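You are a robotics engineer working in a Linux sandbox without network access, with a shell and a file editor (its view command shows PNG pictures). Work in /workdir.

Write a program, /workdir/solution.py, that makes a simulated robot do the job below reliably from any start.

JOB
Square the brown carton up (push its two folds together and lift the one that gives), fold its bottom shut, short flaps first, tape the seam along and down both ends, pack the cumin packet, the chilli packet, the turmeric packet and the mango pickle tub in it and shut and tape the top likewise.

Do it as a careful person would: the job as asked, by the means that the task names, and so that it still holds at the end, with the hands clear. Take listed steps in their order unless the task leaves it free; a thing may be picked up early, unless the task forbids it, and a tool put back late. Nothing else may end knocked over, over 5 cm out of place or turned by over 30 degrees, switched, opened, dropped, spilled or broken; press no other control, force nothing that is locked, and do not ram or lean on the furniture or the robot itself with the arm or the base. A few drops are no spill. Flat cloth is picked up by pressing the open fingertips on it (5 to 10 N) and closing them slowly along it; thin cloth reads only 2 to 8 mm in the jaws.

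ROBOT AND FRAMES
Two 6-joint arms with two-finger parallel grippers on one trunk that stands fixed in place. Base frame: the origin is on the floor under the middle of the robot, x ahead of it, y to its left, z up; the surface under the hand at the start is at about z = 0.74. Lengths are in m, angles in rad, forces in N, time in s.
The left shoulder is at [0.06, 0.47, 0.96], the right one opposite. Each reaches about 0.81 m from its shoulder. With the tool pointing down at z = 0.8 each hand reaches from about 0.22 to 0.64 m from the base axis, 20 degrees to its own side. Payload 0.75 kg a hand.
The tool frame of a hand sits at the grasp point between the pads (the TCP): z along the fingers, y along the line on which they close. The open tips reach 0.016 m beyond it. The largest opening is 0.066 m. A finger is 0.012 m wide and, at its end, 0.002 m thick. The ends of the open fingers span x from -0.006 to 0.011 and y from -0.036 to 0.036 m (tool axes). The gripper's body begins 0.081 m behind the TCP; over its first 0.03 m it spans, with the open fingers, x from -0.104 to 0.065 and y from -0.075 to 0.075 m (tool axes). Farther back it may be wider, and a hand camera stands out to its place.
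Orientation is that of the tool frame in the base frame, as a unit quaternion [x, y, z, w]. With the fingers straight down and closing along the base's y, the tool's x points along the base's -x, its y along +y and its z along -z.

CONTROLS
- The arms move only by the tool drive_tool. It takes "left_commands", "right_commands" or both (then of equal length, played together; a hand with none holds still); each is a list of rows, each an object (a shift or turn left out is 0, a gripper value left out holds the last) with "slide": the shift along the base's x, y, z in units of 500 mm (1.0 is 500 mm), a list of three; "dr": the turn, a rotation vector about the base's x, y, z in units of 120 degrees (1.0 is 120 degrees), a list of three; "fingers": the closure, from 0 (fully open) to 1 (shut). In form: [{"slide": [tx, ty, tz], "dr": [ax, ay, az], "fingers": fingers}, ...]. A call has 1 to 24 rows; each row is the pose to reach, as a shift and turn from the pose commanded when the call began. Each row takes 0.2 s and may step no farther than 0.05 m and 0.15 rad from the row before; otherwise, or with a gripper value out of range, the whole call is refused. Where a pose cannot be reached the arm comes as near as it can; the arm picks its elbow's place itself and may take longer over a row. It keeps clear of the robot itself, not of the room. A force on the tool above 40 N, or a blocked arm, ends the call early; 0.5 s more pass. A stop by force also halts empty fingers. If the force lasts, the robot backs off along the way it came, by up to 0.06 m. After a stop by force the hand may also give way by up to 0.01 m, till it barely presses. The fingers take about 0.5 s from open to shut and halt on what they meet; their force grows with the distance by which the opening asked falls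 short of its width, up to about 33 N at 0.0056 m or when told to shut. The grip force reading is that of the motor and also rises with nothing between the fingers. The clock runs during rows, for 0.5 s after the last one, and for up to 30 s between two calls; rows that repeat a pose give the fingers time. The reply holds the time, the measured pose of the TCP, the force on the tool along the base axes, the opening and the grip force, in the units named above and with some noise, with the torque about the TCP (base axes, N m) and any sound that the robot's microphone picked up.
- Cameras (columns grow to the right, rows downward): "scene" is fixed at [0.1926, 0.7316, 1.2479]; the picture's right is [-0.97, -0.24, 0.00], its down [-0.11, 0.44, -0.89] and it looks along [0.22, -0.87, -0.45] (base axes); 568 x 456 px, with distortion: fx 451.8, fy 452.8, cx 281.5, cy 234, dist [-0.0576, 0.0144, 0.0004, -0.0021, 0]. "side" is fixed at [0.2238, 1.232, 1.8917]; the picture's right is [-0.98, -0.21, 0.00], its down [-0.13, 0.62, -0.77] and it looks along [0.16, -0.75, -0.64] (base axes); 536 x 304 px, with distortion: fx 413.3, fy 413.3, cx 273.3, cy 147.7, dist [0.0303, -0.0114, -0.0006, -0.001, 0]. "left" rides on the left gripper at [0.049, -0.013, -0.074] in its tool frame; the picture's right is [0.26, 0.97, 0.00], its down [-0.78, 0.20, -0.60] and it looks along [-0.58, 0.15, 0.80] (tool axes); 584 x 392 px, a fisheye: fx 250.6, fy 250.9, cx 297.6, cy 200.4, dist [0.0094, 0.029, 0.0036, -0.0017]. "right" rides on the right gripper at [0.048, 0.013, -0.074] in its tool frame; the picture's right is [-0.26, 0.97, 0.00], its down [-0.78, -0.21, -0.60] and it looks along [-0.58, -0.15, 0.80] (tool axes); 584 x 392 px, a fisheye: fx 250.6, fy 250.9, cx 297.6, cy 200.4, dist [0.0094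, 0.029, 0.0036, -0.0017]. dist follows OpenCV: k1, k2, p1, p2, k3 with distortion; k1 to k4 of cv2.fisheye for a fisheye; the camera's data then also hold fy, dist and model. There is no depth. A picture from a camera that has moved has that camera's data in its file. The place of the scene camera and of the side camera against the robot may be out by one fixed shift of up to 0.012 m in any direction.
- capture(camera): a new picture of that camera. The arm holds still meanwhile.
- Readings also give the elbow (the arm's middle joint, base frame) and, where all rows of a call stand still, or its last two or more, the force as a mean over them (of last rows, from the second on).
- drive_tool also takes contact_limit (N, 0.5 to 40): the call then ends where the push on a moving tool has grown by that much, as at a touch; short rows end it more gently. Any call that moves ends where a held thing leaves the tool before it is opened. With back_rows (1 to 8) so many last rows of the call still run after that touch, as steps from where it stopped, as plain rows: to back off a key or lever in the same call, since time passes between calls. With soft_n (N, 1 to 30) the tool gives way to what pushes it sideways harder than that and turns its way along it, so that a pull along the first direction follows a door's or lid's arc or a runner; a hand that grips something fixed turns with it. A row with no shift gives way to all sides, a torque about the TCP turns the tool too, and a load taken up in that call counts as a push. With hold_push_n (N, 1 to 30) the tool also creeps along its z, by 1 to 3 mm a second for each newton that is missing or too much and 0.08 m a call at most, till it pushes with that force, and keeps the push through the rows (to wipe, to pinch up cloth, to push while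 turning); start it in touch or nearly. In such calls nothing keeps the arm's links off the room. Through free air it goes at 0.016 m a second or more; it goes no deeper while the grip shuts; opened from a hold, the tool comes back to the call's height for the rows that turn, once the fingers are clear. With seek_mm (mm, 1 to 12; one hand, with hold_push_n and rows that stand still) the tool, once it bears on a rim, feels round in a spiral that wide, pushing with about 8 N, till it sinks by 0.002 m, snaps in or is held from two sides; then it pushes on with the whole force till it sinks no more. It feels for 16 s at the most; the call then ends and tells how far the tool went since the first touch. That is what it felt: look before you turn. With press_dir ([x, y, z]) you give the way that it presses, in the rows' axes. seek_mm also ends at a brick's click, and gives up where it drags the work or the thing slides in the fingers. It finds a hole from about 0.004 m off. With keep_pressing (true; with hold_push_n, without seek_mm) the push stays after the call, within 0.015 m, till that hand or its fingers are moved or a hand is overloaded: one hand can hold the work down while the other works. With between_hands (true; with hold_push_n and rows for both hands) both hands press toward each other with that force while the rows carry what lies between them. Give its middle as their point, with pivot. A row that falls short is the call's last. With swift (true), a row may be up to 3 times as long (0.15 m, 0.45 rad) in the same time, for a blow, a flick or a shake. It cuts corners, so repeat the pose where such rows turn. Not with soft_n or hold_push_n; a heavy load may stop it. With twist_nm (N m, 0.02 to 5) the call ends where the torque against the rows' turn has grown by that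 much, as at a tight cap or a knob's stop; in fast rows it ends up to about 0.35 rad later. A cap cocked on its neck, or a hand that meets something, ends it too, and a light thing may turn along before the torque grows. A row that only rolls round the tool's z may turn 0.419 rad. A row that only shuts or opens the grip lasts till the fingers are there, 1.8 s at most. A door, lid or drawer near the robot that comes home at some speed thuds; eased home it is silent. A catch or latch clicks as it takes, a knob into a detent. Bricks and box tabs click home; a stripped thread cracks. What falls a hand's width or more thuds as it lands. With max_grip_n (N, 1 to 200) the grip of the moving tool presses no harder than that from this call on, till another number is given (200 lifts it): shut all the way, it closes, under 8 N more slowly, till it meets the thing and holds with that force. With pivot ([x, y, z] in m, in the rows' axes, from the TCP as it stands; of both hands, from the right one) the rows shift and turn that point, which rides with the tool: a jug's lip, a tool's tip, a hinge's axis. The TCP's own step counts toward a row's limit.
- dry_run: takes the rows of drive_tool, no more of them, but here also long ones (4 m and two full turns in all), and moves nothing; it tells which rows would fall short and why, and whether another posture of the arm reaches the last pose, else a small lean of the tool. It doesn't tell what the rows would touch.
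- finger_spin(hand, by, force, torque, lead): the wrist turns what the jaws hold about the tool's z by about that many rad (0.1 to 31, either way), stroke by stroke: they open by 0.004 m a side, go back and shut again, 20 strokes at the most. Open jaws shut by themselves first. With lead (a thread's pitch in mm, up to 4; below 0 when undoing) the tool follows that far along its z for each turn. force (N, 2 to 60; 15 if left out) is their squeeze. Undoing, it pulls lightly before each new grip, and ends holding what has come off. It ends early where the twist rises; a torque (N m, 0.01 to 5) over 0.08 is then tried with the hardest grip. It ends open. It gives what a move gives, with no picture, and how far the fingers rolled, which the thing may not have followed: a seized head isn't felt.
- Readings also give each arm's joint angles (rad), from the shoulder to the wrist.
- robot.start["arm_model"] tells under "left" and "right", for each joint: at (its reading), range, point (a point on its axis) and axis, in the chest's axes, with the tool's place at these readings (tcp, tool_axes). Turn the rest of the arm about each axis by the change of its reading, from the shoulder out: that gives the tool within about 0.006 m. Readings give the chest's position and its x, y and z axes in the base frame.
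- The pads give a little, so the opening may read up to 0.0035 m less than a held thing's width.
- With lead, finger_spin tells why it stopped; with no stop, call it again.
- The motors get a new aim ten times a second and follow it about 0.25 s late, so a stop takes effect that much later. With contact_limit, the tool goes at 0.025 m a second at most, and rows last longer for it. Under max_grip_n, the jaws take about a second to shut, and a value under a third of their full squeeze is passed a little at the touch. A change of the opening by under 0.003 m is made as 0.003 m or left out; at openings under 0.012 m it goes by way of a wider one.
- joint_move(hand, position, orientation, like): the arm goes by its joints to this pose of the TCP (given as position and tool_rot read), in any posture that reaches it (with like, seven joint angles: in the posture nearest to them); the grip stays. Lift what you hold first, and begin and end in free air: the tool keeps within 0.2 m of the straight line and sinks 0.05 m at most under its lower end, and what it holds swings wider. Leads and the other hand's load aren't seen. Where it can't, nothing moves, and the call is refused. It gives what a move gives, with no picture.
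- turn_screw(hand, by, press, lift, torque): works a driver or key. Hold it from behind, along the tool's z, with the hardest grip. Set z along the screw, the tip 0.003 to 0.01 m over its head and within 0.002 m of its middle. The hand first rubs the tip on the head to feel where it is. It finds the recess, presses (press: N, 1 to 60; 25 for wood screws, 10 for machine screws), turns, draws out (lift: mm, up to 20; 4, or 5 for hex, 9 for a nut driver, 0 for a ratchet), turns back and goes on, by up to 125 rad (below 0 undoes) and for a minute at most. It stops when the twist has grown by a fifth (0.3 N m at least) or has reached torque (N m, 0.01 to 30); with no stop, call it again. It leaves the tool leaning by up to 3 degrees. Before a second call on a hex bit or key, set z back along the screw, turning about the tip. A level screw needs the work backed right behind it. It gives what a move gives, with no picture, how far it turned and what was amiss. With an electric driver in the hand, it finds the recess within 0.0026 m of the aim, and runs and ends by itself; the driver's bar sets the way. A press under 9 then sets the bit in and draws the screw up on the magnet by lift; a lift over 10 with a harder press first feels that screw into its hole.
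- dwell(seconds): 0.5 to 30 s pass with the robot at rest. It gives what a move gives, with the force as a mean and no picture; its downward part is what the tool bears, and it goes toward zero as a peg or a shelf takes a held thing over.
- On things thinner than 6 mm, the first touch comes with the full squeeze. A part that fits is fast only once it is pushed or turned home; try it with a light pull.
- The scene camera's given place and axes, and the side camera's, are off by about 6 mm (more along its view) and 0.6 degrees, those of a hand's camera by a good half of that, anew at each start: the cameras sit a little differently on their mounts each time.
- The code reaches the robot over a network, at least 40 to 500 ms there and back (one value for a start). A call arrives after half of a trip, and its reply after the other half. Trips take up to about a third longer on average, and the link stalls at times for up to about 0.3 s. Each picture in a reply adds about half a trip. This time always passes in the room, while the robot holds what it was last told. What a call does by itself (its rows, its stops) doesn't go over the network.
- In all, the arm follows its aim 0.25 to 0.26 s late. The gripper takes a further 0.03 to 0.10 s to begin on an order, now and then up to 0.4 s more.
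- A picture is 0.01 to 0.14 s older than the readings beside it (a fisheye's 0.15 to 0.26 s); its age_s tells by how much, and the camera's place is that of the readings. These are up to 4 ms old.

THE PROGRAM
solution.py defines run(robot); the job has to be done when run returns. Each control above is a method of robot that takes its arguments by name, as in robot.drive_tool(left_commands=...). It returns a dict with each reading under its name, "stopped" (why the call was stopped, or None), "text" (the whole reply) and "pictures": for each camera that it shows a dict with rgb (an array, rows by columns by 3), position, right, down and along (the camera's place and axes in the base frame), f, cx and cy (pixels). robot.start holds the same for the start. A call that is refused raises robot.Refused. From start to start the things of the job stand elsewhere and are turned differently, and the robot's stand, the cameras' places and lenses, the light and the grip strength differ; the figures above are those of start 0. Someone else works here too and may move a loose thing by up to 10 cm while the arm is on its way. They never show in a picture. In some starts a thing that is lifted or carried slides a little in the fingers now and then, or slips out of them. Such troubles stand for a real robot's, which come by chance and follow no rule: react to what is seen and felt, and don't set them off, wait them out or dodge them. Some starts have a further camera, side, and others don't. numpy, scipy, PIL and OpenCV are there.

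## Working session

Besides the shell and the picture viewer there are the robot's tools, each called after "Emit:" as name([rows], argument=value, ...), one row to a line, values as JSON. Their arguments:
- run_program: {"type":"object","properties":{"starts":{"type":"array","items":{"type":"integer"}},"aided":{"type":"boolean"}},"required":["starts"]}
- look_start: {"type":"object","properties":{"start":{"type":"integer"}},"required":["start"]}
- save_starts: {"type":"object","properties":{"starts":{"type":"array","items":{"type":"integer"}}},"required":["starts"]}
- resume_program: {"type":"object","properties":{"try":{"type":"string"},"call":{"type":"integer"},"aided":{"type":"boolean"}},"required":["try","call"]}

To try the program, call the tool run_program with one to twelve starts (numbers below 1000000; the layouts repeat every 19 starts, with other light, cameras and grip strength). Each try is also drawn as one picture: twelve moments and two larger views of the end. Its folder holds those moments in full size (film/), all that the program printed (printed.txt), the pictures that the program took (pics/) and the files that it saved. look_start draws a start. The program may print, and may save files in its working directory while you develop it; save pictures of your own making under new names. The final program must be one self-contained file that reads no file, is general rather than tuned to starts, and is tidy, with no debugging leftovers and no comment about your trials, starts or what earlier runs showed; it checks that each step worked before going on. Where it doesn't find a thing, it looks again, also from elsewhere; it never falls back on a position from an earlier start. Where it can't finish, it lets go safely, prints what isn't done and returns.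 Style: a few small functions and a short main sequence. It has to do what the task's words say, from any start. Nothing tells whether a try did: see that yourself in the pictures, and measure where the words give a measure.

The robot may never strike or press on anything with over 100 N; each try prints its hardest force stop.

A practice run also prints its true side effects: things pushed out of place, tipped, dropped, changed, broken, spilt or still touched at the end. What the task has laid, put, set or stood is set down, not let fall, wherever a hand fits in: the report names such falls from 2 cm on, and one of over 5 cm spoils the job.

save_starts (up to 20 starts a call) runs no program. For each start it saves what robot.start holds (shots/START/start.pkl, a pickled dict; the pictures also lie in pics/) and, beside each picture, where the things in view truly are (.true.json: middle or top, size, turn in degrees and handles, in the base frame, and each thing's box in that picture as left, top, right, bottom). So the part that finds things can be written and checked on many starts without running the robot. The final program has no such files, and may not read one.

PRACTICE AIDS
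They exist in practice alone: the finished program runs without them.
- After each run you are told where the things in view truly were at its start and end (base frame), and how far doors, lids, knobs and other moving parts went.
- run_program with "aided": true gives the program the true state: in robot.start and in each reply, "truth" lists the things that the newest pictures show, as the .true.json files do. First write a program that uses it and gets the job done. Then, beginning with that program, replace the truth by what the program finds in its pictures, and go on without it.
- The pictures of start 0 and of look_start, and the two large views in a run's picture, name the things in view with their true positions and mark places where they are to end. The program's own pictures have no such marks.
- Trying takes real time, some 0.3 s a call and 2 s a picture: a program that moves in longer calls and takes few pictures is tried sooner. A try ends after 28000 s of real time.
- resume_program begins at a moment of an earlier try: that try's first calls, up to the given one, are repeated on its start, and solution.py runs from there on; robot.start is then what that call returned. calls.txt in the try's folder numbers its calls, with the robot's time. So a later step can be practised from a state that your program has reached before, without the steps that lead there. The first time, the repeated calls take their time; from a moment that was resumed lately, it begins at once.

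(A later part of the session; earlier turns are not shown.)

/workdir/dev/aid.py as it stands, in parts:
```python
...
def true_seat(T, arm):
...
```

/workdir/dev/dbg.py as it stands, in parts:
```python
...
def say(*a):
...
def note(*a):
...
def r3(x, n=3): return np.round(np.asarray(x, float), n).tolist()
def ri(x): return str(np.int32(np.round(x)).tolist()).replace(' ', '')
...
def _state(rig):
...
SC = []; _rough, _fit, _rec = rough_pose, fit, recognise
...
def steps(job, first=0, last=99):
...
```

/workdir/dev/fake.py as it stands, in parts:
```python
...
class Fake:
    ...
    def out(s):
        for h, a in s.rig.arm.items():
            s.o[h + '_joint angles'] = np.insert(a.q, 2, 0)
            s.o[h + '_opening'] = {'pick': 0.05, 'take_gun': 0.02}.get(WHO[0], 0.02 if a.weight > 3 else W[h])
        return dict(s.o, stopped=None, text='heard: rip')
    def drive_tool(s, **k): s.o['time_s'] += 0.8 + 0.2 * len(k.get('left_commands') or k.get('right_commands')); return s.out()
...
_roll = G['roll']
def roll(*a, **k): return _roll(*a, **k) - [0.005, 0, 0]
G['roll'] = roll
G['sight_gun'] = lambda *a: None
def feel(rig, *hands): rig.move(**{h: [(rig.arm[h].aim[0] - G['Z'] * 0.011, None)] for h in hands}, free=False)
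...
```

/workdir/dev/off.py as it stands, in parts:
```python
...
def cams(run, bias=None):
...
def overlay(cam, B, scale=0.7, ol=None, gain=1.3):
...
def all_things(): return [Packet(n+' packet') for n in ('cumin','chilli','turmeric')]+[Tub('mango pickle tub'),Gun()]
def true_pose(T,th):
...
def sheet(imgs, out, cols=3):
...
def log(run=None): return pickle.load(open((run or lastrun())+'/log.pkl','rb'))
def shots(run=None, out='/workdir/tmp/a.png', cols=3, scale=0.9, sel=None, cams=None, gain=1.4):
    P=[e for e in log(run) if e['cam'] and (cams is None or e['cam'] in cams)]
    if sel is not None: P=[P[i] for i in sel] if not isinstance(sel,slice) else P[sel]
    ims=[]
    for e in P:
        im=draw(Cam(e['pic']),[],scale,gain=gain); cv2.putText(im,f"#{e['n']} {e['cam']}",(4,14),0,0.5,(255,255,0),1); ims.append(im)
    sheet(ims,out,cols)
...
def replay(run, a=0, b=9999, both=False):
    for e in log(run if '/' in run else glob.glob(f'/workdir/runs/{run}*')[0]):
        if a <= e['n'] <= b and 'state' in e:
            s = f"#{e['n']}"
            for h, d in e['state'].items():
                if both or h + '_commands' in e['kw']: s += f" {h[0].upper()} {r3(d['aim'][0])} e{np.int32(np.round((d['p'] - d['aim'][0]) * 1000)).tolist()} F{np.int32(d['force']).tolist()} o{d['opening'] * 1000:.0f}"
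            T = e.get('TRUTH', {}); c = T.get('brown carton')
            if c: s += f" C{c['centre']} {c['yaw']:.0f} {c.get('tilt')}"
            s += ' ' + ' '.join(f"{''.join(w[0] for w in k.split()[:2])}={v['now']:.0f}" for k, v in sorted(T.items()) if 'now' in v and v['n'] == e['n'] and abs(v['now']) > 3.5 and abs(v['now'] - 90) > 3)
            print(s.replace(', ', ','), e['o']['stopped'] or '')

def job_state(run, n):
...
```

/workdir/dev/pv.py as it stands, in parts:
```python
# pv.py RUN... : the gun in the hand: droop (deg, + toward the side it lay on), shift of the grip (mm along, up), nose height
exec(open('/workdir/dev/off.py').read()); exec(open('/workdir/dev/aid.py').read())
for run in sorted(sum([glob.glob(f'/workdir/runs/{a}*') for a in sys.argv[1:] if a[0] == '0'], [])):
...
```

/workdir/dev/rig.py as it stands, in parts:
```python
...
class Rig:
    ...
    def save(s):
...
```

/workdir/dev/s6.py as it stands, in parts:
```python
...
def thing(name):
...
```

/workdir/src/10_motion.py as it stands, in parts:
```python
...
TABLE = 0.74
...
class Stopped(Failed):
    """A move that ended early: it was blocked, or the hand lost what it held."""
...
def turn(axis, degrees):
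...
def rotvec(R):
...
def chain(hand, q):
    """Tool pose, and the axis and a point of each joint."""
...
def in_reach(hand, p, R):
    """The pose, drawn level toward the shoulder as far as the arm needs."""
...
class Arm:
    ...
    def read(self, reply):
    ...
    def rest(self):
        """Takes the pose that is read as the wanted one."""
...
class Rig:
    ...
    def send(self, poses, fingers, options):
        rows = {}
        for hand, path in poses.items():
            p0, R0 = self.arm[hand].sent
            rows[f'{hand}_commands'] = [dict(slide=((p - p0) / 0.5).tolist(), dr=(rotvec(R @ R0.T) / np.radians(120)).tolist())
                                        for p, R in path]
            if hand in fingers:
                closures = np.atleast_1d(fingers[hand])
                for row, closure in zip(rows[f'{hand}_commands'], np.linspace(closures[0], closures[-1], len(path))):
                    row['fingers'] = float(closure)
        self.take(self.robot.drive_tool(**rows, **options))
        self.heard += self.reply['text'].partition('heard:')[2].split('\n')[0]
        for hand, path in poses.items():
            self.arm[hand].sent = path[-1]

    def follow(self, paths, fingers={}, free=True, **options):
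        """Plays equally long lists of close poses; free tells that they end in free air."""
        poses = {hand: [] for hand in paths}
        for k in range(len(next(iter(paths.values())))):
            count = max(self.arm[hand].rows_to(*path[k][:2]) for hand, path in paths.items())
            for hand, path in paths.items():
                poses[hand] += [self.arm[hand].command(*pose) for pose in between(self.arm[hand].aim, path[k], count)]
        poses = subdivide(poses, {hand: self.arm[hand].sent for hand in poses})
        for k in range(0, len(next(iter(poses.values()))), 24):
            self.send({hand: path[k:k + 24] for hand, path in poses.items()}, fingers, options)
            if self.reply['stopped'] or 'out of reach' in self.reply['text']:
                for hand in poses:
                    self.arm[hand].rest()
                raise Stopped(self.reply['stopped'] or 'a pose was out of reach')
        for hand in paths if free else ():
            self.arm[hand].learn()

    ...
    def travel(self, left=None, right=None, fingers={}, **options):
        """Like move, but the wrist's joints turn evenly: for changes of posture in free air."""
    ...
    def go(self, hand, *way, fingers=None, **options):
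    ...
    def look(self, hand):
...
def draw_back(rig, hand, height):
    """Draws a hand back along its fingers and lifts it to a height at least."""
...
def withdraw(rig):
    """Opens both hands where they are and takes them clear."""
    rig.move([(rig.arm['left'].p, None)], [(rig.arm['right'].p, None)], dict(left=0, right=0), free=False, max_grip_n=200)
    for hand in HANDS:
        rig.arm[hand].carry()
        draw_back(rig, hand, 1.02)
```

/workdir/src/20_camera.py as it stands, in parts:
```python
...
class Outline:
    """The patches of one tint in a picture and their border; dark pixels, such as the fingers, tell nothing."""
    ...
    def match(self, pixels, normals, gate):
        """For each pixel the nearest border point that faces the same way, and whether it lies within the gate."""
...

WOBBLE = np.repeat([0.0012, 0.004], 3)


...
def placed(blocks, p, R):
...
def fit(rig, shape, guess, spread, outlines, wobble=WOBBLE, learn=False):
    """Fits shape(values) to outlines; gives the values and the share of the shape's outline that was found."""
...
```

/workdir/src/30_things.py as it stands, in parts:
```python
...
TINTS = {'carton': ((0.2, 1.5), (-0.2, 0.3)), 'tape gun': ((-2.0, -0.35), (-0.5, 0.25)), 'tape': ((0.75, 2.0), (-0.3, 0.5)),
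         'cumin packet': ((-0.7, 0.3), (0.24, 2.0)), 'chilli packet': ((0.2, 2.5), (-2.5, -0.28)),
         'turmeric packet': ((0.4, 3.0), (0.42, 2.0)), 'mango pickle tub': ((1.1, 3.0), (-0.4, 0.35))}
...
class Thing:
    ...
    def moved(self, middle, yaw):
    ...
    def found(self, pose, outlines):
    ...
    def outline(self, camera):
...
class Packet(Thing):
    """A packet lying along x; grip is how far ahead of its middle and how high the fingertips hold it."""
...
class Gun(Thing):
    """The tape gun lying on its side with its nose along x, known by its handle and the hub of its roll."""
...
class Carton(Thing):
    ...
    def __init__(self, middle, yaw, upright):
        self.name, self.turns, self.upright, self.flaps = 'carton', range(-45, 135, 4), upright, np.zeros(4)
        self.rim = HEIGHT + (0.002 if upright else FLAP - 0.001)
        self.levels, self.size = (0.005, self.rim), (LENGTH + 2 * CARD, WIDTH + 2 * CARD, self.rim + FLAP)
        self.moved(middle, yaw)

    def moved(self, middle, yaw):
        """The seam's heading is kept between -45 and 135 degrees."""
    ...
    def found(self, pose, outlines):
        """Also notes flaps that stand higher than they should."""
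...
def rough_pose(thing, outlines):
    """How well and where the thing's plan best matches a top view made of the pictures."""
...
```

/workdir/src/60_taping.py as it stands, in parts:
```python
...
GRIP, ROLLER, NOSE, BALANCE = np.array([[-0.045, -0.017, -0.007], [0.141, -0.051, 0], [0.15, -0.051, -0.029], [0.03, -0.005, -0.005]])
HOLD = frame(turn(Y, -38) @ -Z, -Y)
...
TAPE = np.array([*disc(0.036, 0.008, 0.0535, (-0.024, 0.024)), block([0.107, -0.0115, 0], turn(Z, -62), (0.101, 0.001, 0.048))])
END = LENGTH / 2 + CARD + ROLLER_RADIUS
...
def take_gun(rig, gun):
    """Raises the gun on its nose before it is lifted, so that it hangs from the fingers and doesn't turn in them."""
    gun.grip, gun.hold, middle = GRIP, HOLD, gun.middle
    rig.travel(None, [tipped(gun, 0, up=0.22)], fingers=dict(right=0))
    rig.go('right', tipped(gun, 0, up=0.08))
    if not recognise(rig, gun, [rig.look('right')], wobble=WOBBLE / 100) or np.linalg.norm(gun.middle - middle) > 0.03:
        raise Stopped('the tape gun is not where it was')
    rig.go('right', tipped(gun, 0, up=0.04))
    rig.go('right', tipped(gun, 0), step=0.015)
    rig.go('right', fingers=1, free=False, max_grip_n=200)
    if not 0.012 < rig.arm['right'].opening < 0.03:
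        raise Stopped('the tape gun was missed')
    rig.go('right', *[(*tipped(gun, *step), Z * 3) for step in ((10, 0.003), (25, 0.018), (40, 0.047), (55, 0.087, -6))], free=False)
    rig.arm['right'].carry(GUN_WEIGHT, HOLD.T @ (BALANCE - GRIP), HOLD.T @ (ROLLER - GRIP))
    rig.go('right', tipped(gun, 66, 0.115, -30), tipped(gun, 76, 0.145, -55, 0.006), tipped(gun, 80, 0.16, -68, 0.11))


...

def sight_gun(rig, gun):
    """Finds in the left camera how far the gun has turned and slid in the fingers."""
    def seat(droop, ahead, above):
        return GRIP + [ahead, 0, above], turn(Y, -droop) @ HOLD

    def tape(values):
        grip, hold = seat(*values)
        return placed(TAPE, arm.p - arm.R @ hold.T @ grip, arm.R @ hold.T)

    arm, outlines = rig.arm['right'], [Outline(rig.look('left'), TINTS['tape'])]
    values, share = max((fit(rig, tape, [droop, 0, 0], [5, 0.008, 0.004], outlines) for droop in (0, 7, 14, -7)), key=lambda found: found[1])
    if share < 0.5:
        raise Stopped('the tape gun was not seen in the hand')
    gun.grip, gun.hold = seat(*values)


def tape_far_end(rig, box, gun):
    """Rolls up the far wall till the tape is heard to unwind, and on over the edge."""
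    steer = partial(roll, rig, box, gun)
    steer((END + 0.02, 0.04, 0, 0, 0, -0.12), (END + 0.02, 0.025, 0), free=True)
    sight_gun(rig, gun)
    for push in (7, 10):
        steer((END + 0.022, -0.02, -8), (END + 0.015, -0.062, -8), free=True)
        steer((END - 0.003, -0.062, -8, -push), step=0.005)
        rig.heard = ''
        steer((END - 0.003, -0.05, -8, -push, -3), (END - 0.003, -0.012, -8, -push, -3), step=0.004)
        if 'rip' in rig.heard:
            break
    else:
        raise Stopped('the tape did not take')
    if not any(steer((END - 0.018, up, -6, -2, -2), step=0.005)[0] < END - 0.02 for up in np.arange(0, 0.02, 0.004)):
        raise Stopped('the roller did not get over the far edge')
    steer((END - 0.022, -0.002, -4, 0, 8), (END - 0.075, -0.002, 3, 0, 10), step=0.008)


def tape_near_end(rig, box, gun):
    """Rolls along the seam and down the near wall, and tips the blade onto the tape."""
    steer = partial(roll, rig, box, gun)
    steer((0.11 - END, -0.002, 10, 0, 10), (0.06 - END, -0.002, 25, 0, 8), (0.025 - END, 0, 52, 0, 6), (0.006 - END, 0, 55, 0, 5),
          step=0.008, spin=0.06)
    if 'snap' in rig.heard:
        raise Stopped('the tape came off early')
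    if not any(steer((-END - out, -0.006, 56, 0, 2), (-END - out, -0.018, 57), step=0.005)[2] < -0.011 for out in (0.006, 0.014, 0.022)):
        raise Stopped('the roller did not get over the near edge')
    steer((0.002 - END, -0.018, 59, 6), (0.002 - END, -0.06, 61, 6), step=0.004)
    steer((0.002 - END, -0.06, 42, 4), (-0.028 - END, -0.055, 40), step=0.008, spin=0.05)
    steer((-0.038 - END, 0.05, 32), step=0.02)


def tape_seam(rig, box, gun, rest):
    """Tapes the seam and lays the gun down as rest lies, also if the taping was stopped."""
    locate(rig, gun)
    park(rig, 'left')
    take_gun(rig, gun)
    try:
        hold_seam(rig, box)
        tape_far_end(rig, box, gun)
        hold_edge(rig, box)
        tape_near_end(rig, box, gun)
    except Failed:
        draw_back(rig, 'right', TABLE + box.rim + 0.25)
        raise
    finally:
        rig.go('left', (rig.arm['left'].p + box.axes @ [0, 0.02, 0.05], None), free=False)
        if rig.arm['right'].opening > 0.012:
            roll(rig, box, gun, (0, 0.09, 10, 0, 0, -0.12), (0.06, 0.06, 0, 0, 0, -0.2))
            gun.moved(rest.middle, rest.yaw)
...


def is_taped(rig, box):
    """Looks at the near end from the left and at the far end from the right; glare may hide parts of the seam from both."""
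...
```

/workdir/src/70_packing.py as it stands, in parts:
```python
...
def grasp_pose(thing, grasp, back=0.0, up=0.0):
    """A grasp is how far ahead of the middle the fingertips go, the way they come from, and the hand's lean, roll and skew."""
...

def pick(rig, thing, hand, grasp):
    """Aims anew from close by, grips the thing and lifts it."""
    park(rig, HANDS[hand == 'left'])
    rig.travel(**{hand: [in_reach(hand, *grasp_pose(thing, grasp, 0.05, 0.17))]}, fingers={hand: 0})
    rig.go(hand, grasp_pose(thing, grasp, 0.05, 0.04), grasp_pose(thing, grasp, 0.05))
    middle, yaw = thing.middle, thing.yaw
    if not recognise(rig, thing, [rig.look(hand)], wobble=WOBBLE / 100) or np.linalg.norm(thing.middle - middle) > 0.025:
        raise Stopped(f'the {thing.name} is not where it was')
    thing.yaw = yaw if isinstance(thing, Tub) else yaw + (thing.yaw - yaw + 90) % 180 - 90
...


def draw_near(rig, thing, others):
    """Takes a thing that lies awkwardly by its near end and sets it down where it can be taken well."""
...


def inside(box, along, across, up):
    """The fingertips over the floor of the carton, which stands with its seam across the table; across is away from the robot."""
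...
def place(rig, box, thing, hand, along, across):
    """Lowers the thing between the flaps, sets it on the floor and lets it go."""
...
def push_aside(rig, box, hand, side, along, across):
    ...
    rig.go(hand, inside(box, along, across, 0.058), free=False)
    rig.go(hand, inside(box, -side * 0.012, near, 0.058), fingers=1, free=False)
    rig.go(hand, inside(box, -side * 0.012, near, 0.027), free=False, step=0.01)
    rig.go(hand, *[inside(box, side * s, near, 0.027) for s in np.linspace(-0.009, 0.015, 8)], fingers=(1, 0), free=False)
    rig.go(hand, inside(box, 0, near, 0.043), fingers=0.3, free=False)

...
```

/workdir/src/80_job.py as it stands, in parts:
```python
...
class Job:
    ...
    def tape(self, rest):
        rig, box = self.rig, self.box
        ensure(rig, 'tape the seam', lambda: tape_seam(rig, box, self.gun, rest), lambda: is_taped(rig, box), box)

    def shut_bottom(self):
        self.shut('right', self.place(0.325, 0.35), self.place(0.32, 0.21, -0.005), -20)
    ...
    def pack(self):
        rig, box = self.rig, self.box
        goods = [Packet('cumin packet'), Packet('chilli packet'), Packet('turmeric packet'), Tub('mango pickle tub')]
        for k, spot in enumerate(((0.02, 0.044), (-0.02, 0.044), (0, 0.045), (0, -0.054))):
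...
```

```bash
cd /workdir && cat dev/off.py; python3 - <<'E'
exec(open('/workdir/dev/off.py').read())
L=log('/workdir/runs/060_start16')
for e in L:
    if 326<=e['n']<=333 and e['name']=='drive_tool': print(e['n'], [ (k,len(v)) for k,v in e['kw'].items() if 'commands' in k], e['o']['text'][:260].replace('\n',' | '))
for k in ('cumin packet','chilli packet','turmeric packet'):
    print(k, [(e['n'],e['TRUTH'][k]['centre'],e['TRUTH'][k]['yaw']) for e in L if e['n'] in (290,328)])
L=log('/workdir/runs/060_start6')
from PIL import Image
e=[e for e in L if e['n']==259][0]; Image.fromarray(e['pic']['rgb']).resize((1168,784)).save('/workdir/tmp/a.png')
E
```

```text
import sys, glob, json, pickle, os
from PIL import Image
for _f in sorted(glob.glob('/workdir/src/[0-8]*.py')): exec(compile(open(_f).read(),_f,'exec'))
def Cam(pic, hand='left', joints=np.zeros(6), bias=BIAS_SPREAD*0, whites=None):
    pic=dict(pic); pic.setdefault('fy',pic['f'])
    c=Camera(pic,hand,joints,bias,[] if whites is None else whites); c.rgb=pic['rgb']; return c
class R0:
    def __init__(s): s.bias, s.certainty = np.zeros(24), np.diag(BIAS_SPREAD ** -2.0)
    def calibrate(s, b, c): s.bias, s.certainty = b, c
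def cams(run, bias=None):
    out = []; W = {h: [] for h in HANDS}
    for e in log(run):
        if 'left_position' in e['o']: last = e['o']
        if e['cam'] in HANDS:
            b = bias if bias is not None else e['bias'][:24] if e.get('bias') is not None else BIAS_SPREAD*0
            out.append(Cam(e['pic'], e['cam'], np.delete(last[e['cam'] + '_joint angles'], 2), b, W[e['cam']])); out[-1].n=e['n']; out[-1].e=e
    return out
def startcams(s):
    S=pickle.load(open(f'/workdir/shots/{s}/start.pkl','rb')); return [Cam(S['pictures'][h],h,np.delete(S[h+'_joint angles'],2)) for h in HANDS]
def overlay(cam, B, scale=0.7, ol=None, gain=1.3):
    im=draw(cam,[],scale,gain=gain)
    if ol is not None:
        for a in ol.points: cv2.circle(im,tuple(np.int32(a*scale)),0,(0,255,255),-1)
    i,sp,n=silhouette(B,cam.p)
    for a in cam.project(np.einsum('nij,nj->ni',B[i],sp)): cv2.circle(im,tuple(np.int32(np.clip(a*scale,-999,999))),1,(255,0,255),-1)
    return im
def all_things(): return [Packet(n+' packet') for n in ('cumin','chilli','turmeric')]+[Tub('mango pickle tub'),Gun()]
def true_pose(T,th):
    if isinstance(th,LyingCarton): o,y=flat_truth(T); return np.array([*o[:2],y])
    t=T.get('blue tape gun' if th.name=='tape gun' else th.name)
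    if t is None: return np.zeros(3)
    return np.array([*t['centre'][:2],t['yaw']+90*('packet' in th.name)])
def perr(th,tp):
    d=(th.yaw-tp[2]+90)%180-90 if 'gun' not in th.name else (th.yaw-tp[2]+180)%360-180
    return f"{(th.middle[0]-tp[0])*1000:.0f},{(th.middle[1]-tp[1])*1000:.0f},{d*('tub' not in th.name):.1f}"
np.set_printoptions(linewidth=200,suppress=True,precision=4)
def r3(x, n=3): return np.round(np.asarray(x, float), n).tolist()
def loadpic(path):
    d = json.load(open(path.replace('.png', '.json'))); d['rgb'] = np.array(Image.open(path).convert('RGB')); return d
def draw(cam, segs, scale=1.5, col=(255, 0, 255), img=None, gain=1.0):
    if img is None:
        img = cv2.resize(np.clip(cam.rgb * gain, 0, 255).astype(np.uint8), None, fx=scale, fy=scale, interpolation=cv2.INTER_CUBIC)
    for a, b in segs:
        P = np.linspace(a, b, 16); uv = (cam.project(P) + 0.5) * scale - 0.5
        if np.abs(uv).max() < 1e4: cv2.polylines(img, [np.round(uv * 16).astype(np.int32)], False, col, 1, cv2.LINE_AA, 4)
    return img
def sheet(imgs, out, cols=3):
    H = max(i.shape[0] for i in imgs); W = max(i.shape[1] for i in imgs); rows = (len(imgs) + cols - 1) // cols
    m = np.zeros((H * rows, W * cols, 3), np.uint8)
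    for k, i in enumerate(imgs): m[(k // cols) * H:(k // cols) * H + i.shape[0], (k % cols) * W:(k % cols) * W + i.shape[1]] = i
    Image.fromarray(m).save(out)
def loop(P): return [(P[i], P[(i + 1) % len(P)]) for i in range(len(P))]
def lastrun(): return sorted(glob.glob('/workdir/runs/*'))[-1]
def rectify(cam, o, ex, ey, xr, yr, res=0.0004, gain=1.0, grid=0.02):
    xs = np.arange(xr[0], xr[1], res); ys = np.arange(yr[0], yr[1], res)
    X = np.asarray(o) + xs[None, :, None] * np.asarray(ex) + ys[:, None, None] * np.asarray(ey)
    uv = cam.project(X).astype(np.float32)
    im = cv2.remap(np.clip(cam.rgb * gain, 0, 255).astype(np.uint8), uv[..., 0], uv[..., 1], cv2.INTER_CUBIC)
    if grid:
        ov = im.copy()
        for g in np.arange(np.ceil(xr[0] / grid), xr[1] / grid):
            i = int(round((g * grid - xr[0]) / res)); cv2.line(ov, (i, 0), (i, len(ys)), (255, 0, 0), 1)
        for g in np.arange(np.ceil(yr[0] / grid), yr[1] / grid):
            i = int(round((g * grid - yr[0]) / res)); cv2.line(ov, (0, i), (len(xs), i), (255, 0, 0), 1)
        im = cv2.addWeighted(im, 0.7, ov, 0.3, 0)
        for g in np.arange(np.ceil(xr[0] / grid), xr[1] / grid):
            cv2.putText(im, f'{g*grid*1000:.0f}', (int((g * grid - xr[0]) / res) + 1, 10), 0, 0.35, (255, 255, 0), 1)
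        for g in np.arange(np.ceil(yr[0] / grid), yr[1] / grid):
            cv2.putText(im, f'{g*grid*1000:.0f}', (1, int((g * grid - yr[0]) / res) - 1), 0, 0.35, (255, 255, 0), 1)
    return im
def plot(series, w=260, h=200, title='', rng=None):
    im = np.full((h, w, 3), 255, np.uint8); A = np.vstack([np.c_[x, y] for x, y in series])
    lo, hi = (A.min(0), A.max(0)) if rng is None else (np.array(rng[0]), np.array(rng[1]))
    T = lambda P: ((P - lo) / (hi - lo + 1e-9) * [w - 20, -(h - 30)] + [10, h - 10]).astype(np.int32)
    cv2.line(im, tuple(T(np.array([lo[0], 0]))), tuple(T(np.array([hi[0], 0]))), (200, 200, 200))
    for (x, y), c in zip(series, [(255, 0, 0), (0, 150, 0), (0, 0, 255), (200, 120, 0), (150, 0, 150), (0, 150, 150)] * 5):
        P = T(np.c_[x, y]); cv2.polylines(im, [P], False, c, 1, cv2.LINE_AA)
        for p in P: cv2.circle(im, tuple(p), 1, c, -1)
    cv2.putText(im, f'{title} y {lo[1]:.3g}..{hi[1]:.3g}', (2, 12), 0, 0.4, (0, 0, 0), 1)
    return im

def log(run=None): return pickle.load(open((run or lastrun())+'/log.pkl','rb'))
def shots(run=None, out='/workdir/tmp/a.png', cols=3, scale=0.9, sel=None, cams=None, gain=1.4):
    P=[e for e in log(run) if e['cam'] and (cams is None or e['cam'] in cams)]
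    if sel is not None: P=[P[i] for i in sel] if not isinstance(sel,slice) else P[sel]
    ims=[]
    for e in P:
        im=draw(Cam(e['pic']),[],scale,gain=gain); cv2.putText(im,f"#{e['n']} {e['cam']}",(4,14),0,0.5,(255,255,0),1); ims.append(im)
    sheet(ims,out,cols)
def truth(s):
    T = {}
    for f in glob.glob(f'/workdir/shots/{s}/pics/*.true.json'): T.update({t['name'].replace('brown carton ', ''): t for t in json.load(open(f))['things']})
    return T
def flat_truth(T):
    t = T['inside']
    yaw = t['yaw'] + 90
    return np.array(t['top']) * [1, 1, 0] + turn(Z, yaw) @ X * 0.0447, yaw
def replay(run, a=0, b=9999, both=False):
    for e in log(run if '/' in run else glob.glob(f'/workdir/runs/{run}*')[0]):
        if a <= e['n'] <= b and 'state' in e:
            s = f"#{e['n']}"
            for h, d in e['state'].items():
                if both or h + '_commands' in e['kw']: s += f" {h[0].upper()} {r3(d['aim'][0])} e{np.int32(np.round((d['p'] - d['aim'][0]) * 1000)).tolist()} F{np.int32(d['force']).tolist()} o{d['opening'] * 1000:.0f}"
            T = e.get('TRUTH', {}); c = T.get('brown carton')
            if c: s += f" C{c['centre']} {c['yaw']:.0f} {c.get('tilt')}"
            s += ' ' + ' '.join(f"{''.join(w[0] for w in k.split()[:2])}={v['now']:.0f}" for k, v in sorted(T.items()) if 'now' in v and v['n'] == e['n'] and abs(v['now']) > 3.5 and abs(v['now'] - 90) > 3)
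            print(s.replace(', ', ','), e['o']['stopped'] or '')

def job_state(run, n):
    e=[e for e in log(run) if e['n']<=n and 'memo' in e][-1]; M=pickle.loads(e['memo']); out={}
    for k,(cls,d) in M['job'].items(): o=object.__new__(globals()[cls]); o.__dict__.update(d); out[k]=o
    r=R0(); r.bias,r.certainty=M['bias']; return r,out
326 [('right_commands', 2)] time_s: 623.2 | left_position: [0.2967, 0.3021, 1.0398] | left_tool_rot: [-0.012, 1.0, -0.003, -0.008] | left_force: [3.0, -2.8, 0.2] | left_ft_torque: [-0.05, -0.05, -0.06] | left_opening: 0.0656 | left_gripper_force: 0.0 | left_joint angles: [0.607, -0.218, 0.0, 1.876, 0.
327 [('right_commands', 15)] time_s: 627.4 | left_position: [0.2966, 0.3023, 1.0398] | left_tool_rot: [-0.012, 1.0, -0.003, -0.009] | left_force: [3.5, -1.8, -0.3] | left_ft_torque: [-0.07, 0.0, -0.13] | left_opening: 0.0656 | left_gripper_force: 0.1 | left_joint angles: [0.607, -0.218, 0.0, 1.876, 0.0
328 [('right_commands', 3)] time_s: 629.1 | left_position: [0.2965, 0.3024, 1.0398] | left_tool_rot: [-0.012, 1.0, -0.003, -0.008] | left_force: [2.4, -2.1, 0.4] | left_ft_torque: [-0.07, 0.03, -0.08] | left_opening: 0.0656 | left_gripper_force: 0.0 | left_joint angles: [0.606, -0.218, 0.0, 1.876, 0.0
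329 [('right_commands', 1)] time_s: 631.0 | left_position: [0.2965, 0.3024, 1.0398] | left_tool_rot: [-0.013, 1.0, -0.003, -0.008] | left_force: [2.9, -2.1, -0.6] | left_mean force: [2.54, -2.16, 0.12] | left_ft_torque: [-0.02, -0.02, -0.08] | left_opening: 0.0656 | left_gripper_force: 0.1 | left_joint 
330 [('left_commands', 1), ('right_commands', 1)] time_s: 631.9 | left_position: [0.2955, 0.3029, 1.0393] | left_tool_rot: [-0.012, 1.0, -0.004, -0.007] | left_force: [5.5, -5.5, 3.2] | left_ft_torque: [0.13, 0.12, 0.1] | left_opening: 0.0656 | left_gripper_force: 0.0 | left_joint angles: [0.606, -0.223, 0.0, 1.885, 0.016,
331 [('left_commands', 3)] time_s: 633.2 | left_position: [0.2936, 0.3042, 1.0796] | left_tool_rot: [-0.012, 1.0, -0.003, -0.007] | left_force: [1.1, 1.5, -5.1] | left_ft_torque: [-0.14, -0.05, -0.11] | left_opening: 0.0656 | left_gripper_force: 0.1 | left_joint angles: [0.609, -0.234, 0.0, 1.759, 0.
332 [('right_commands', 12)] time_s: 636.3 | left_position: [0.2934, 0.3039, 1.0803] | left_tool_rot: [-0.012, 1.0, -0.004, -0.007] | left_force: [1.9, 1.4, -4.2] | left_ft_torque: [-0.12, -0.09, -0.12] | left_opening: 0.0656 | left_gripper_force: 0.1 | left_joint angles: [0.609, -0.236, 0.0, 1.758, 0.
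333 [('left_commands', 9), ('right_commands', 9)] time_s: 638.9 | left_position: [0.2126, 0.1265, 1.0831] | left_tool_rot: [0.44, 0.881, -0.089, 0.15] | left_force: [-2.3, 8.1, -4.5] | left_ft_torque: [0.08, 0.18, 0.16] | left_opening: 0.0656 | left_gripper_force: 0.0 | left_joint angles: [1.187, -0.169, 0.0, 1.723, -0.068
cumin packet [(290, [0.323, 0.081, 0.765], 90.0), (328, [0.323, 0.081, 0.765], 90.0)]
chilli packet [(290, [0.332, -0.027, 0.765], -86.0), (328, [0.332, -0.026, 0.764], -87.0)]
turmeric packet [(290, [0.606, -0.037, 0.758], 98.0), (328, [0.332, 0.006, 0.796], 88.0)]
```

View /workdir/tmp/a.png

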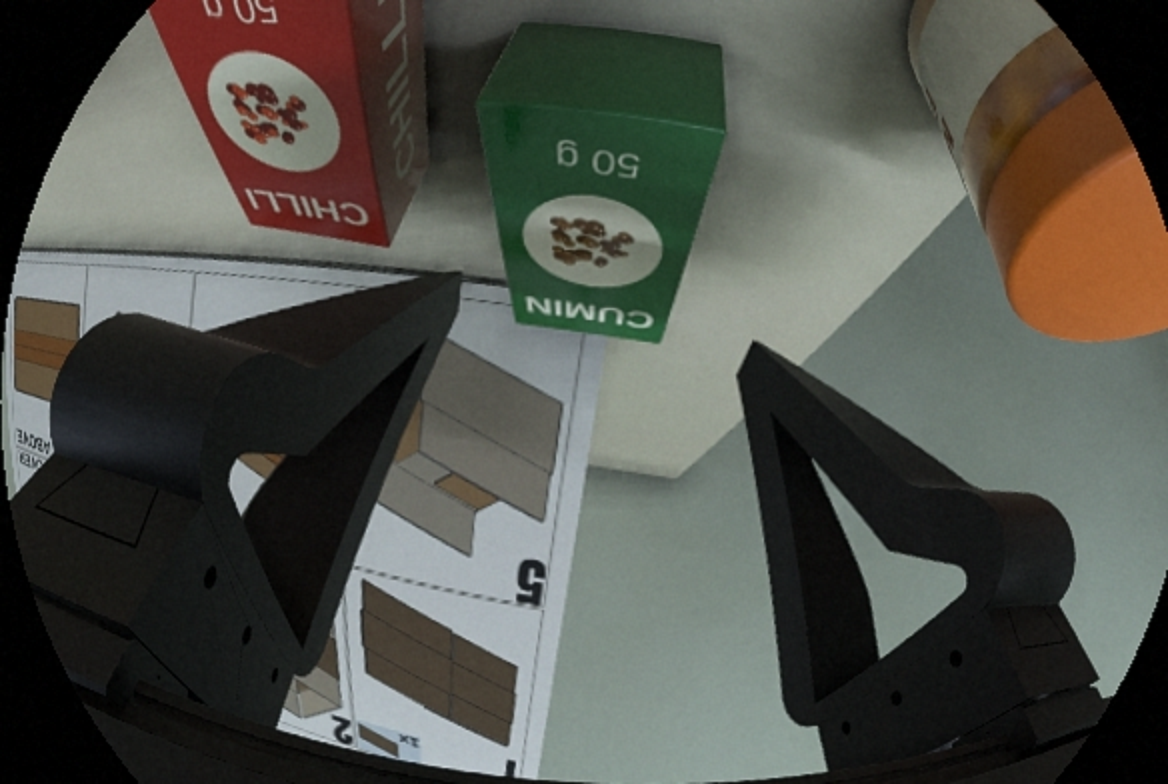

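```bash
cd /workdir && rm tmp/a.png; python3 - <<'E'
exec(open('/workdir/dev/off.py').read())
run='/workdir/runs/060_start6'
C={c.n:c for c in cams(run)}
r,J=job_state(run,259)
ims=[]
for n in (259,254,255):
    if n not in C: continue
    c=C[n]; th=Packet('cumin packet'); ol=th.outline(c); tp=true_pose(c.e['TRUTH'],th)
    sc,pose=rough_pose(th,[ol]); p,sh=th.fit(r,[ol],pose,wobble=WOBBLE/100); print(n,sc,pose,p,sh,tp)
    im=overlay(c,placed(th.parts,[*p[:2],TABLE],turn(Z,p[2])),1.0,ol)
    ims.append(im)
    print(c.tint[60,300],c.tint[250,450],c.tint[30,300],c.tint[100,400],c.light[30,300])
sheet(ims[:2],'/workdir/tmp/a.png',2)
E
```

```text
259 0.81439394 (np.float64(0.6720000000000005), np.float64(0.20800000000000063), 0) [0.6647 0.2088 2.9253] 0.5098039215686274 [0.656 0.211 3.   ]
[-0.2496  0.8665] [-0.0702  0.0582] [-0.0931  0.6439] [0.0124 0.0291] 54.57458
254 0.92674124 (np.float64(0.6680000000000005), np.float64(0.20800000000000063), 0) [0.6684 0.2065 2.3839] 1.0 [0.656 0.211 3.   ]
[0.3855 0.0832] [-0.1929 -0.1065] [0.384  0.0792] [0.0165 0.0001] 86.26304
255 0.8442232 (np.float64(0.6720000000000005), np.float64(0.21600000000000064), 0) [0.6667 0.2096 2.4477] 0.8181818181818182 [0.656 0.211 3.   ]
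[0.3728 0.0294] [-0.2415  0.2034] [0.4213 0.0305] [0.3632 0.032 ] 59.739227
```

View /workdir/tmp/a.png

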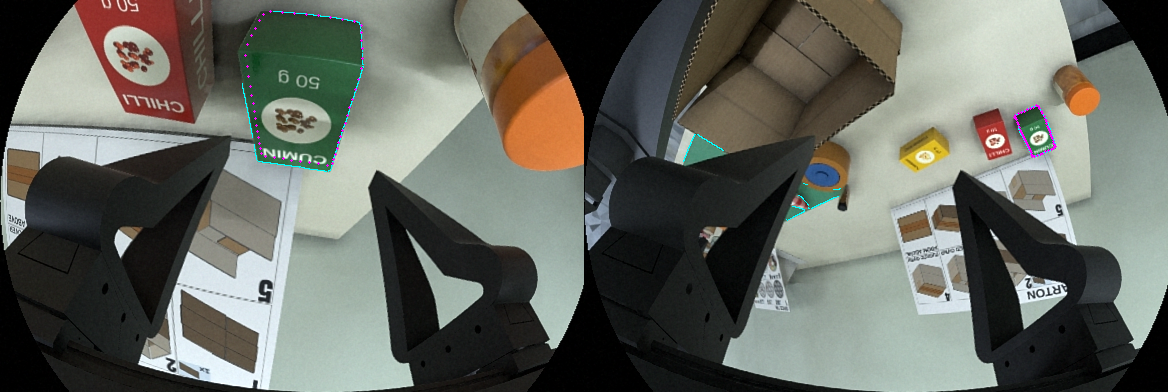

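```bash
cd /workdir && grep -h calibrated runs/060_*/note.txt | cut -c1-200; python3 - <<'E'
exec(open('/workdir/dev/off.py').read())
for run in sorted(glob.glob('/workdir/runs/060_*')):
    names={int(l.split()[0][1:]): l.split()[2] for l in open(run + '/say.txt') if l[0] == '#'}
    out=[]
    for c in cams(run):
        who=names.get(c.n-1)
        if who not in('pick','take_gun'): continue
        T=c.e['TRUTH']; r,J=job_state(run,c.n)
        th=min(all_things(),key=lambda t: np.linalg.norm(true_pose(T,t)[:2]-chain(c.hand,c.joints)[0][:2])) if who=='pick' else Gun()
        ol=th.outline(c); sc,pose=rough_pose(th,[ol]); p,sh=th.fit(r,[ol],pose,wobble=WOBBLE/100)
        v,sh2=fit(r,lambda v: placed(th.parts,[v[0],v[1],TABLE+v[3]],turn(Z,v[2])),[*pose,0],[0.02,0.02,8,0.008],[ol],wobble=WOBBLE/100)
        tp=true_pose(T,th)
        out.append(f"{c.hand[0]}{th.name[:3]} {sh:.2f}({(p[0]-tp[0])*1000:.0f},{(p[1]-tp[1])*1000:.0f})>{sh2:.2f}({(v[0]-tp[0])*1000:.0f},{(v[1]-tp[1])*1000:.0f},z{v[3]*1000:.0f})")
    print(run[-7:],'  '.join(out))
E
```

```text
#31 calibrated [0.335, 0.06, 9.497, 2.683] 0.98 [-1,-1,-4,0,0,0,-1,0,0,2,0,-2] [3,5,-1,0,0,0,-2,-1,0,6,1,-1]
#31 calibrated [0.386, 0.122, -0.003, 2.43] 0.98 [0,-1,0,0,0,0,1,0,0,-2,0,3] [-2,1,2,0,0,0,1,0,-1,-1,0,1]
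#31 calibrated [0.39, 0.089, 0.427, 2.517] 0.99 [3,-3,-1,0,0,0,0,0,0,-1,0,-1] [-2,1,0,0,0,0,0,0,1,-1,-1,3]
#31 calibrated [0.379, 0.123, 0.519, 2.342] 0.98 [0,0,-4,0,0,0,1,0,0,-3,3,-2] [1,5,-1,0,0,0,0,0,1,-1,0,-4]
#31 calibrated [0.388, 0.165, 3.083, 2.525] 0.98 [4,-2,-11,0,0,0,-1,-1,0,4,-1,-1] [2,-3,-6,0,0,0,-1,-1,0,1,1,-1]
#32 calibrated [0.39, 0.02, -0.164, 2.821] 0.98 [1,1,-1,0,0,0,0,0,-1,-1,-1,-4] [-6,-1,5,0,0,0,-1,0,0,1,-1,0]
_start0 rtap 0.71(-5,-0)>0.64(-4,1,z-8)  lcum 0.92(0,-2)>1.00(-1,-2,z3)  lchi 0.71(4,-9)>0.72(4,-9,z-0)  lchi 0.87(0,-2)>1.00(-1,-2,z3)  rtur 1.00(4,-2)>1.00(2,-2,z3)  rtur 0.91(2,-0)>0.98(1,-1,z3)  rman 0.91(3,-0)>0.89(3,-0,z-0)  rtap 0.70(-5,1)>0.70(-5,0,z2)  rtap 0.69(-4,-0)>0.64(-4,2,z-7)  rtap 0.72(-5,0)>0.65(-4,2,z-8)
start13 rtap 0.83(3,-1)>0.79(1,-1,z-3)  rtap 0.76(1,0)>0.78(2,0,z0)  rtap 0.73(2,-0)>0.76(2,-0,z0)
start16 rtap 0.85(-1,-1)>0.75(-0,-2,z-6)  lcum 1.00(1,1)>1.00(1,1,z-1)  lchi 1.00(0,0)>1.00(-0,0,z0)  lchi 1.00(1,-0)>1.00(1,-1,z-0)  rtur 0.96(3,-4)>1.00(4,-3,z-2)  rtur 1.00(3,-0)>1.00(3,-0,z-1)
_start2 rtap 0.82(-7,4)>0.59(-10,4,z-10)  rtap 0.56(-4,3)>0.71(-5,3,z-2)
_start6 rtap 0.76(0,-4)>0.76(0,-4,z0)  rtap 0.53(-1,-3)>0.58(0,-3,z2)  lcum 0.51(9,-2)>1.00(6,-3,z6)  lcum 0.51(9,-2)>1.00(6,-4,z6)  lcum 0.51(9,-2)>1.00(6,-4,z6)
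_start8 rtap 0.75(4,1)>0.69(1,1,z-4)  lcum 0.77(6,1)>0.90(8,-1,z-3)  lcum 1.00(5,-1)>1.00(6,-1,z-1)  lchi 0.71(6,1)>0.71(5,1,z0)  lchi 1.00(6,1)>1.00(6,1,z-0)  rtur 1.00(5,-0)>1.00(5,-0,z-1)  rman 0.70(4,0)>0.70(6,0,z-2)  rtap 0.60(3,1)>0.63(3,1,z0)  rtap 0.78(5,1)>0.74(3,1,z-3)  rtap 0.77(5,-0)>0.74(2,0,z-3)
```

```bash
cd /workdir && python3 - <<'E'
exec(open('/workdir/dev/off.py').read())
import re
seen={}
for run in sorted(glob.glob('/workdir/runs/0[3-6]*')):
    try: L=log(run)
    except Exception: continue
    for e in L:
        t=e['o'].get('text','')
        for l in t.split('\n'):
            if not re.match(r'(time_s|left_|right_|chest|heard)',l) and l.strip():
                k=re.sub(r'[-\d.]+','N',l)[:200]; seen.setdefault(k,[]).append((run[-11:],e['n'],l))
for k,v in seen.items(): print(len(v), v[-1])
E
grep -E "^#(28[0-9]|29[0-2]) " runs/060_start16/say.txt | cut -c1-120
```

```text
3214 ('/060_start8', 543, "left joints allow a turn about the tool's z of: [2.967, -2.967]")
4197 ('/060_start8', 543, "right joints allow a turn about the tool's z of: [4.363, -1.571]")
1541 ('/060_start8', 545, 'taken')
389 ('/059_start8', 225, 'stops so far: 1, the hardest at 55 N')
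4 ('/059_start8', 209, 'stopped in row 2 (right hand): the force on the tool passed its limit at 55 N (the readings are from after the stop); the commanded pose is now the measured one')
5 ('/053_start3', 160, 'stopped in row 6 (left hand): the force on the tool passed its limit at 46 N (the readings are from after the stop); the commanded pose is now the measured one')
2 ('060_start16', 329, "right hand out of reach, approached as far as the arm can: row 1 (row 1: the arm can't take that pose from this posture; short by 0.0 m and 0.052 rad)")
133 ('054_start18', 268, 'stops so far: 1')
1 ('054_start18', 111, 'stopped in row 6 (right hand): the arm was blocked; the commanded pose is now the measured one')
1 ('/059_start2', 193, 'stopped in row 13 (right hand): the held thing left the tool; the commanded pose is now the measured one')
1 ('/060_start8', 225, 'stopped in row 3 (left hand): the held thing left the tool; the commanded pose is now the measured one')
#280 543s survey L[224,136,1088] e[1,0,5] 1d F[2,-9,5] o66 R[224,-122,1088] e[-2,-1,-2] 1d F[-3,-7,-6] o66 C[395,-24,792
#283 548s is_packed R[308,-55,1070] e[1,1,1] 0d F[-11,-16,-10] o66 C[395,-24,792] -91 90   
#285 552s park R[300,-300,1040] e[0,1,3] 1d F[8,5,4] o66 C[395,-24,792] -91 90   
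#286 556s swing L[243,-21,958] e[3,1,0] 1d F[-6,20,-4] o53 C[395,-24,792] -91 90   
#287 558s swing L[243,-21,898] e[-1,-2,-5] 0d F[3,-5,3] o53 C[395,-24,792] -91 90   
#288 559s swing L[243,-21,898] e[-2,1,-8] 1d F[1,-1,-1] o2 C[395,-23,793] -91 90   
#289 562s swing L[228,0,900] e[-1,2,-1] 0d F[8,-18,-1] o2 C[379,0,793] -90 87   
#290 564s swing L[228,0,900] e[0,1,-1] 0d F[2,-5,2] o47 C[378,0,792] -90 90   
#291 565s swing L[228,0,963] e[-1,2,0] 0d F[0,0,-5] o47 C[378,0,792] -90 90   
#292 570s survey L[215,129,1088] e[0,0,3] 1d F[3,-8,4] o66 R[215,-129,1088] e[1,1,-3] 1d F[-3,-7,-5] o66 C[378,0,792] -9
```

```bash
cd /workdir && python3 - <<'E'
def sub(p, a, b):
    s=open(p).read(); assert s.count(a)==1, (p, a, s.count(a)); open(p,'w').write(s.replace(a,b))
p='src/10_motion.py'
sub(p,"""            if self.reply['stopped'] or 'out of reach' in self.reply['text']:
                for hand in poses:
                    self.arm[hand].rest()
                raise Stopped(self.reply['stopped'] or 'a pose was out of reach')
""","""            if self.reply['stopped']:
                for hand in poses:
                    self.arm[hand].rest()
                raise Stopped(self.reply['stopped'])
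""")
sub(p,"""        draw_back(rig, hand, 1.02)
""","""        draw_back(rig, hand, 1.02)
        rig.arm[hand].rest()
""")
p='src/20_camera.py'
sub(p,"WOBBLE = np.repeat([0.0012, 0.004], 3)\n","""# How far a camera may be from its reckoned pose: in a view from afar, and where a thing is to be found against the hand itself.
WOBBLE = np.repeat([0.0012, 0.004], 3)
CLOSE = np.array([1e-5, 1e-5, 0.005, 4e-5, 4e-5, 4e-5])
""")
p='src/70_packing.py'
sub(p,"wobble=WOBBLE / 100)","wobble=CLOSE)")
sub(p,"""    pick(rig, thing, hand, grasp)
    rig.travel(**{hand: [grasp_pose(spot, easy, 0, 0.12)]})
    rig.go(hand, grasp_pose(spot, easy, 0, 0.035))
    rig.go(hand, grasp_pose(spot, easy), free=False, step=0.008)
    rig.go(hand, fingers=0, free=False, max_grip_n=200)
    rig.go(hand, grasp_pose(spot, easy, 0.03, 0.02), grasp_pose(spot, easy, 0.03, 0.2))
    thing.moved(spot.middle, spot.yaw)
""","""    carry(rig, thing, hand, grasp, lambda: set_down(rig, spot, hand, easy))
    thing.moved(spot.middle, spot.yaw)
""")
sub(p,"""def draw_near(""","""def set_down(rig, thing, hand, grasp):
    rig.travel(**{hand: [in_reach(hand, *grasp_pose(thing, grasp, 0, 0.12))]})
    rig.go(hand, grasp_pose(thing, grasp, 0, 0.035))
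    rig.go(hand, grasp_pose(thing, grasp), free=False, step=0.008)
    rig.go(hand, fingers=0, free=False, max_grip_n=200)
    rig.go(hand, grasp_pose(thing, grasp, 0.03, 0.02), in_reach(hand, *grasp_pose(thing, grasp, 0.03, 0.2)))


def carry(rig, thing, hand, grasp, deliver):
    \"\"\"Picks a thing up and delivers it; if that is stopped, the thing goes back to where it lay.\"\"\"
    try:
        pick(rig, thing, hand, grasp)
        deliver()
    except Failed:
        if abs(rig.arm[hand].opening - thing.width) < 0.008:
            draw_back(rig, hand, 1.02)
            rig.travel(**{hand: [in_reach(hand, *grasp_pose(thing, grasp, 0, 0.24))]})
            set_down(rig, thing, hand, grasp)
        raise


def draw_near(""")
sub(p,"""    pick(rig, thing, hand, grasp)
    place(rig, box, thing, hand, *spot)
""","""    carry(rig, thing, hand, grasp, lambda: place(rig, box, thing, hand, *spot))
""")
sub(p,"""    rig.go(hand, inside(box, -side * 0.012, near, 0.058), fingers=1, free=False)
    rig.go(hand, inside(box, -side * 0.012, near, 0.027), free=False, step=0.01)
    rig.go(hand, *[inside(box, side * s, near, 0.027) for s in np.linspace(-0.009, 0.015, 8)], fingers=(1, 0), free=False)
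""","""    rig.go(hand, inside(box, -side * 0.021, near, 0.058), fingers=1, free=False)
    rig.go(hand, inside(box, -side * 0.021, near, 0.027), free=False, step=0.01)
    rig.go(hand, inside(box, -side * 0.009, near, 0.027), free=False, step=0.006)
    rig.go(hand, *[inside(box, side * s, near, 0.027) for s in np.linspace(-0.006, 0.015, 8)], fingers=(1, 0), free=False)
""")
p='src/60_taping.py'
s=open(p).read()
a=s.index("def sight_gun"); b=s.index("def tape_seam")
s=s[:a]+'''def sight_gun(rig, gun):
    """Finds in the left camera how far the gun has turned and slid in the fingers; tells whether it was seen."""
    def seat(droop, ahead, above):
        return GRIP + [ahead, 0, above], turn(Y, -droop) @ HOLD

    def tape(values):
        grip, hold = seat(*values)
        return placed(TAPE, arm.p - arm.R @ hold.T @ grip, arm.R @ hold.T)

    arm, outlines = rig.arm['right'], [Outline(rig.look('left'), TINTS['tape'])]
    values, share = max((fit(rig, tape, [droop, 0, 0], [5, 0.008, 0.004], outlines) for droop in (0, 7, 14, -7)), key=lambda found: found[1])
    if share > 0.6:
        gun.grip, gun.hold = seat(*values)
    return share > 0.6


def unwound(rig):
    """How often the tape was heard to unwind since it last snapped."""
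    return rig.heard.split('snap')[-1].count('rip')


def tape_far_end(rig, box, gun):
    """Rolls up the far wall till the tape is heard to unwind, and on over the edge."""
    steer = partial(roll, rig, box, gun)
    steer((END + 0.02, 0.04, 0, 0, 0, -0.12), (END + 0.02, 0.025, 0), free=True)
    if not sight_gun(rig, gun):
        raise Stopped('the tape gun was not seen in the hand')
    for push in (7, 10):
        steer((END + 0.022, -0.02, -8), (END + 0.022, -0.074, -8), (END + 0.018, -0.068, -8), free=True)
        sight_gun(rig, gun)
        steer((END + 0.012, -0.064, -8), free=True)
        rig.heard = ''
        steer((END - 0.003, -0.058, -8, -push, -3), (END - 0.003, -0.01, -8, -push, -3), step=0.004)
        if unwound(rig) > 1:
            break
    else:
        raise Stopped('the tape did not take')
    rig.heard = ''
    for up in np.arange(0, 0.022, 0.004):
        if steer((END - 0.018, up, -6, -2, -2), step=0.005)[0] < END - 0.025:
            break
    if steer((END - 0.03, up, -5), (END - 0.032, -0.002, -4, 0, 8), (END - 0.075, -0.002, 3, 0, 10), step=0.008)[0] > END - 0.055:
        raise Stopped('the roller did not get over the far edge')
    sight_gun(rig, gun)


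def tape_near_end(rig, box, gun):
    """Rolls along the seam and down the near wall, and tips the blade onto the tape; tells whether the strip is in one piece."""
    steer = partial(roll, rig, box, gun)
    steer((0.11 - END, -0.002, 10, 0, 10), (0.06 - END, -0.002, 25, 0, 8), (0.025 - END, 0, 52, 0, 6), (0.006 - END, 0, 57, 0, 5),
          step=0.008, spin=0.06)
    for out in (0.005, 0.012, 0.019):
        up = steer((-END - out, -0.006, 59, 0, 2), (-END - out, -0.017, 62), step=0.005)[2]
        if up < -0.011 and steer((0.002 - END, -0.034 - up, 65, 6), (0.002 - END, -0.056, 66, 6), step=0.004)[2] < -0.04:
            break
    else:
        raise Stopped('the roller did not get over the near edge')
    whole = 'snap' not in rig.heard and unwound(rig) > 6
    steer((0.002 - END, -0.056, 42, 4), (-0.028 - END, -0.052, 40), step=0.008, spin=0.05)
    steer((-0.038 - END, 0.05, 32), step=0.02)
    return whole


'''+s[b:]
s=s.replace("        tape_near_end(rig, box, gun)\n","        box.taped = tape_near_end(rig, box, gun)\n")
open(p,'w').write(s)
sub('src/30_things.py',"        self.name, self.turns, self.upright, self.flaps = 'carton', range(-45, 135, 4), upright, np.zeros(4)\n","        self.name, self.turns, self.upright, self.flaps, self.taped = 'carton', range(-45, 135, 4), upright, np.zeros(4), False\n")
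sub('src/80_job.py',"lambda: is_taped(rig, box), box)\n\n    def shut_bottom","lambda: box.taped and is_taped(rig, box), box)\n\n    def shut_bottom")
sub('dev/fake.py',"text='heard: rip')","text='heard: rip rip rip')")
sub('dev/fake.py',"G['sight_gun'] = lambda *a: None","G['sight_gun'] = lambda *a: True")
sub('dev/fake.py',"- [0.005, 0, 0]","- [0.008, 0, 0]")
E
cat > dev/x3.py <<'E'
_sight = sight_gun
def sight_gun(rig, gun):
    SC.clear(); ok = _sight(rig, gun); _state(rig); t = ''
    if TRUTH.get('blue tape gun', {}).get('n', -1) >= NCALL[0] - 1:
        d, a, b = true_seat(TRUTH, rig.arm['right']); tip = gun.hold.T @ (ROLLER - gun.grip) - (turn(Y, -d) @ HOLD).T @ (ROLLER - GRIP - [a, 0, b])
        t = f"true {ri([d, a * 1000, b * 1000])} roller err {ri(gun.hold @ tip * 1000)}"
    note('SIGHT', r3(max(SC), 2), 'seen', ri([np.degrees(rotvec(HOLD @ gun.hold.T)[1]), *(gun.grip - GRIP)[::2] * 1000]), t)
    return ok
def trial(job): steps(job)
E
./mk.sh dev/full.py; (python3 dev/fake.py 6 > tmp/f6.txt 2>&1 & python3 dev/fake.py 8 > tmp/f8.txt 2>&1; wait); cut -c1-170 tmp/f6.txt | grep -E "tape|gun|EXC|end|hold|place|push|Error"; echo; cut -c1-170 tmp/f8.txt | grep -E "tape|gun|EXC|end|hold|place|push|Error"
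```

```text
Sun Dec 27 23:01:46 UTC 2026
===== 2 tape the bottom 254s
place #250 618s l m0.32 d0.13 b1.12 w0.593 [1.1,0.7,0.6,0.1,1.9,-2.0]
===== 6 tape the top 745s
end 858.2000000000018 calls 334 pics 89

===== 2 tape the bottom 259s
place #249 617s r m0.32 d0.14 b1.20 w0.593 [1.1,0.7,0.6,0.1,1.9,-2.0]
===== 6 tape the top 744s
end 861.2000000000019 calls 333 pics 89
```

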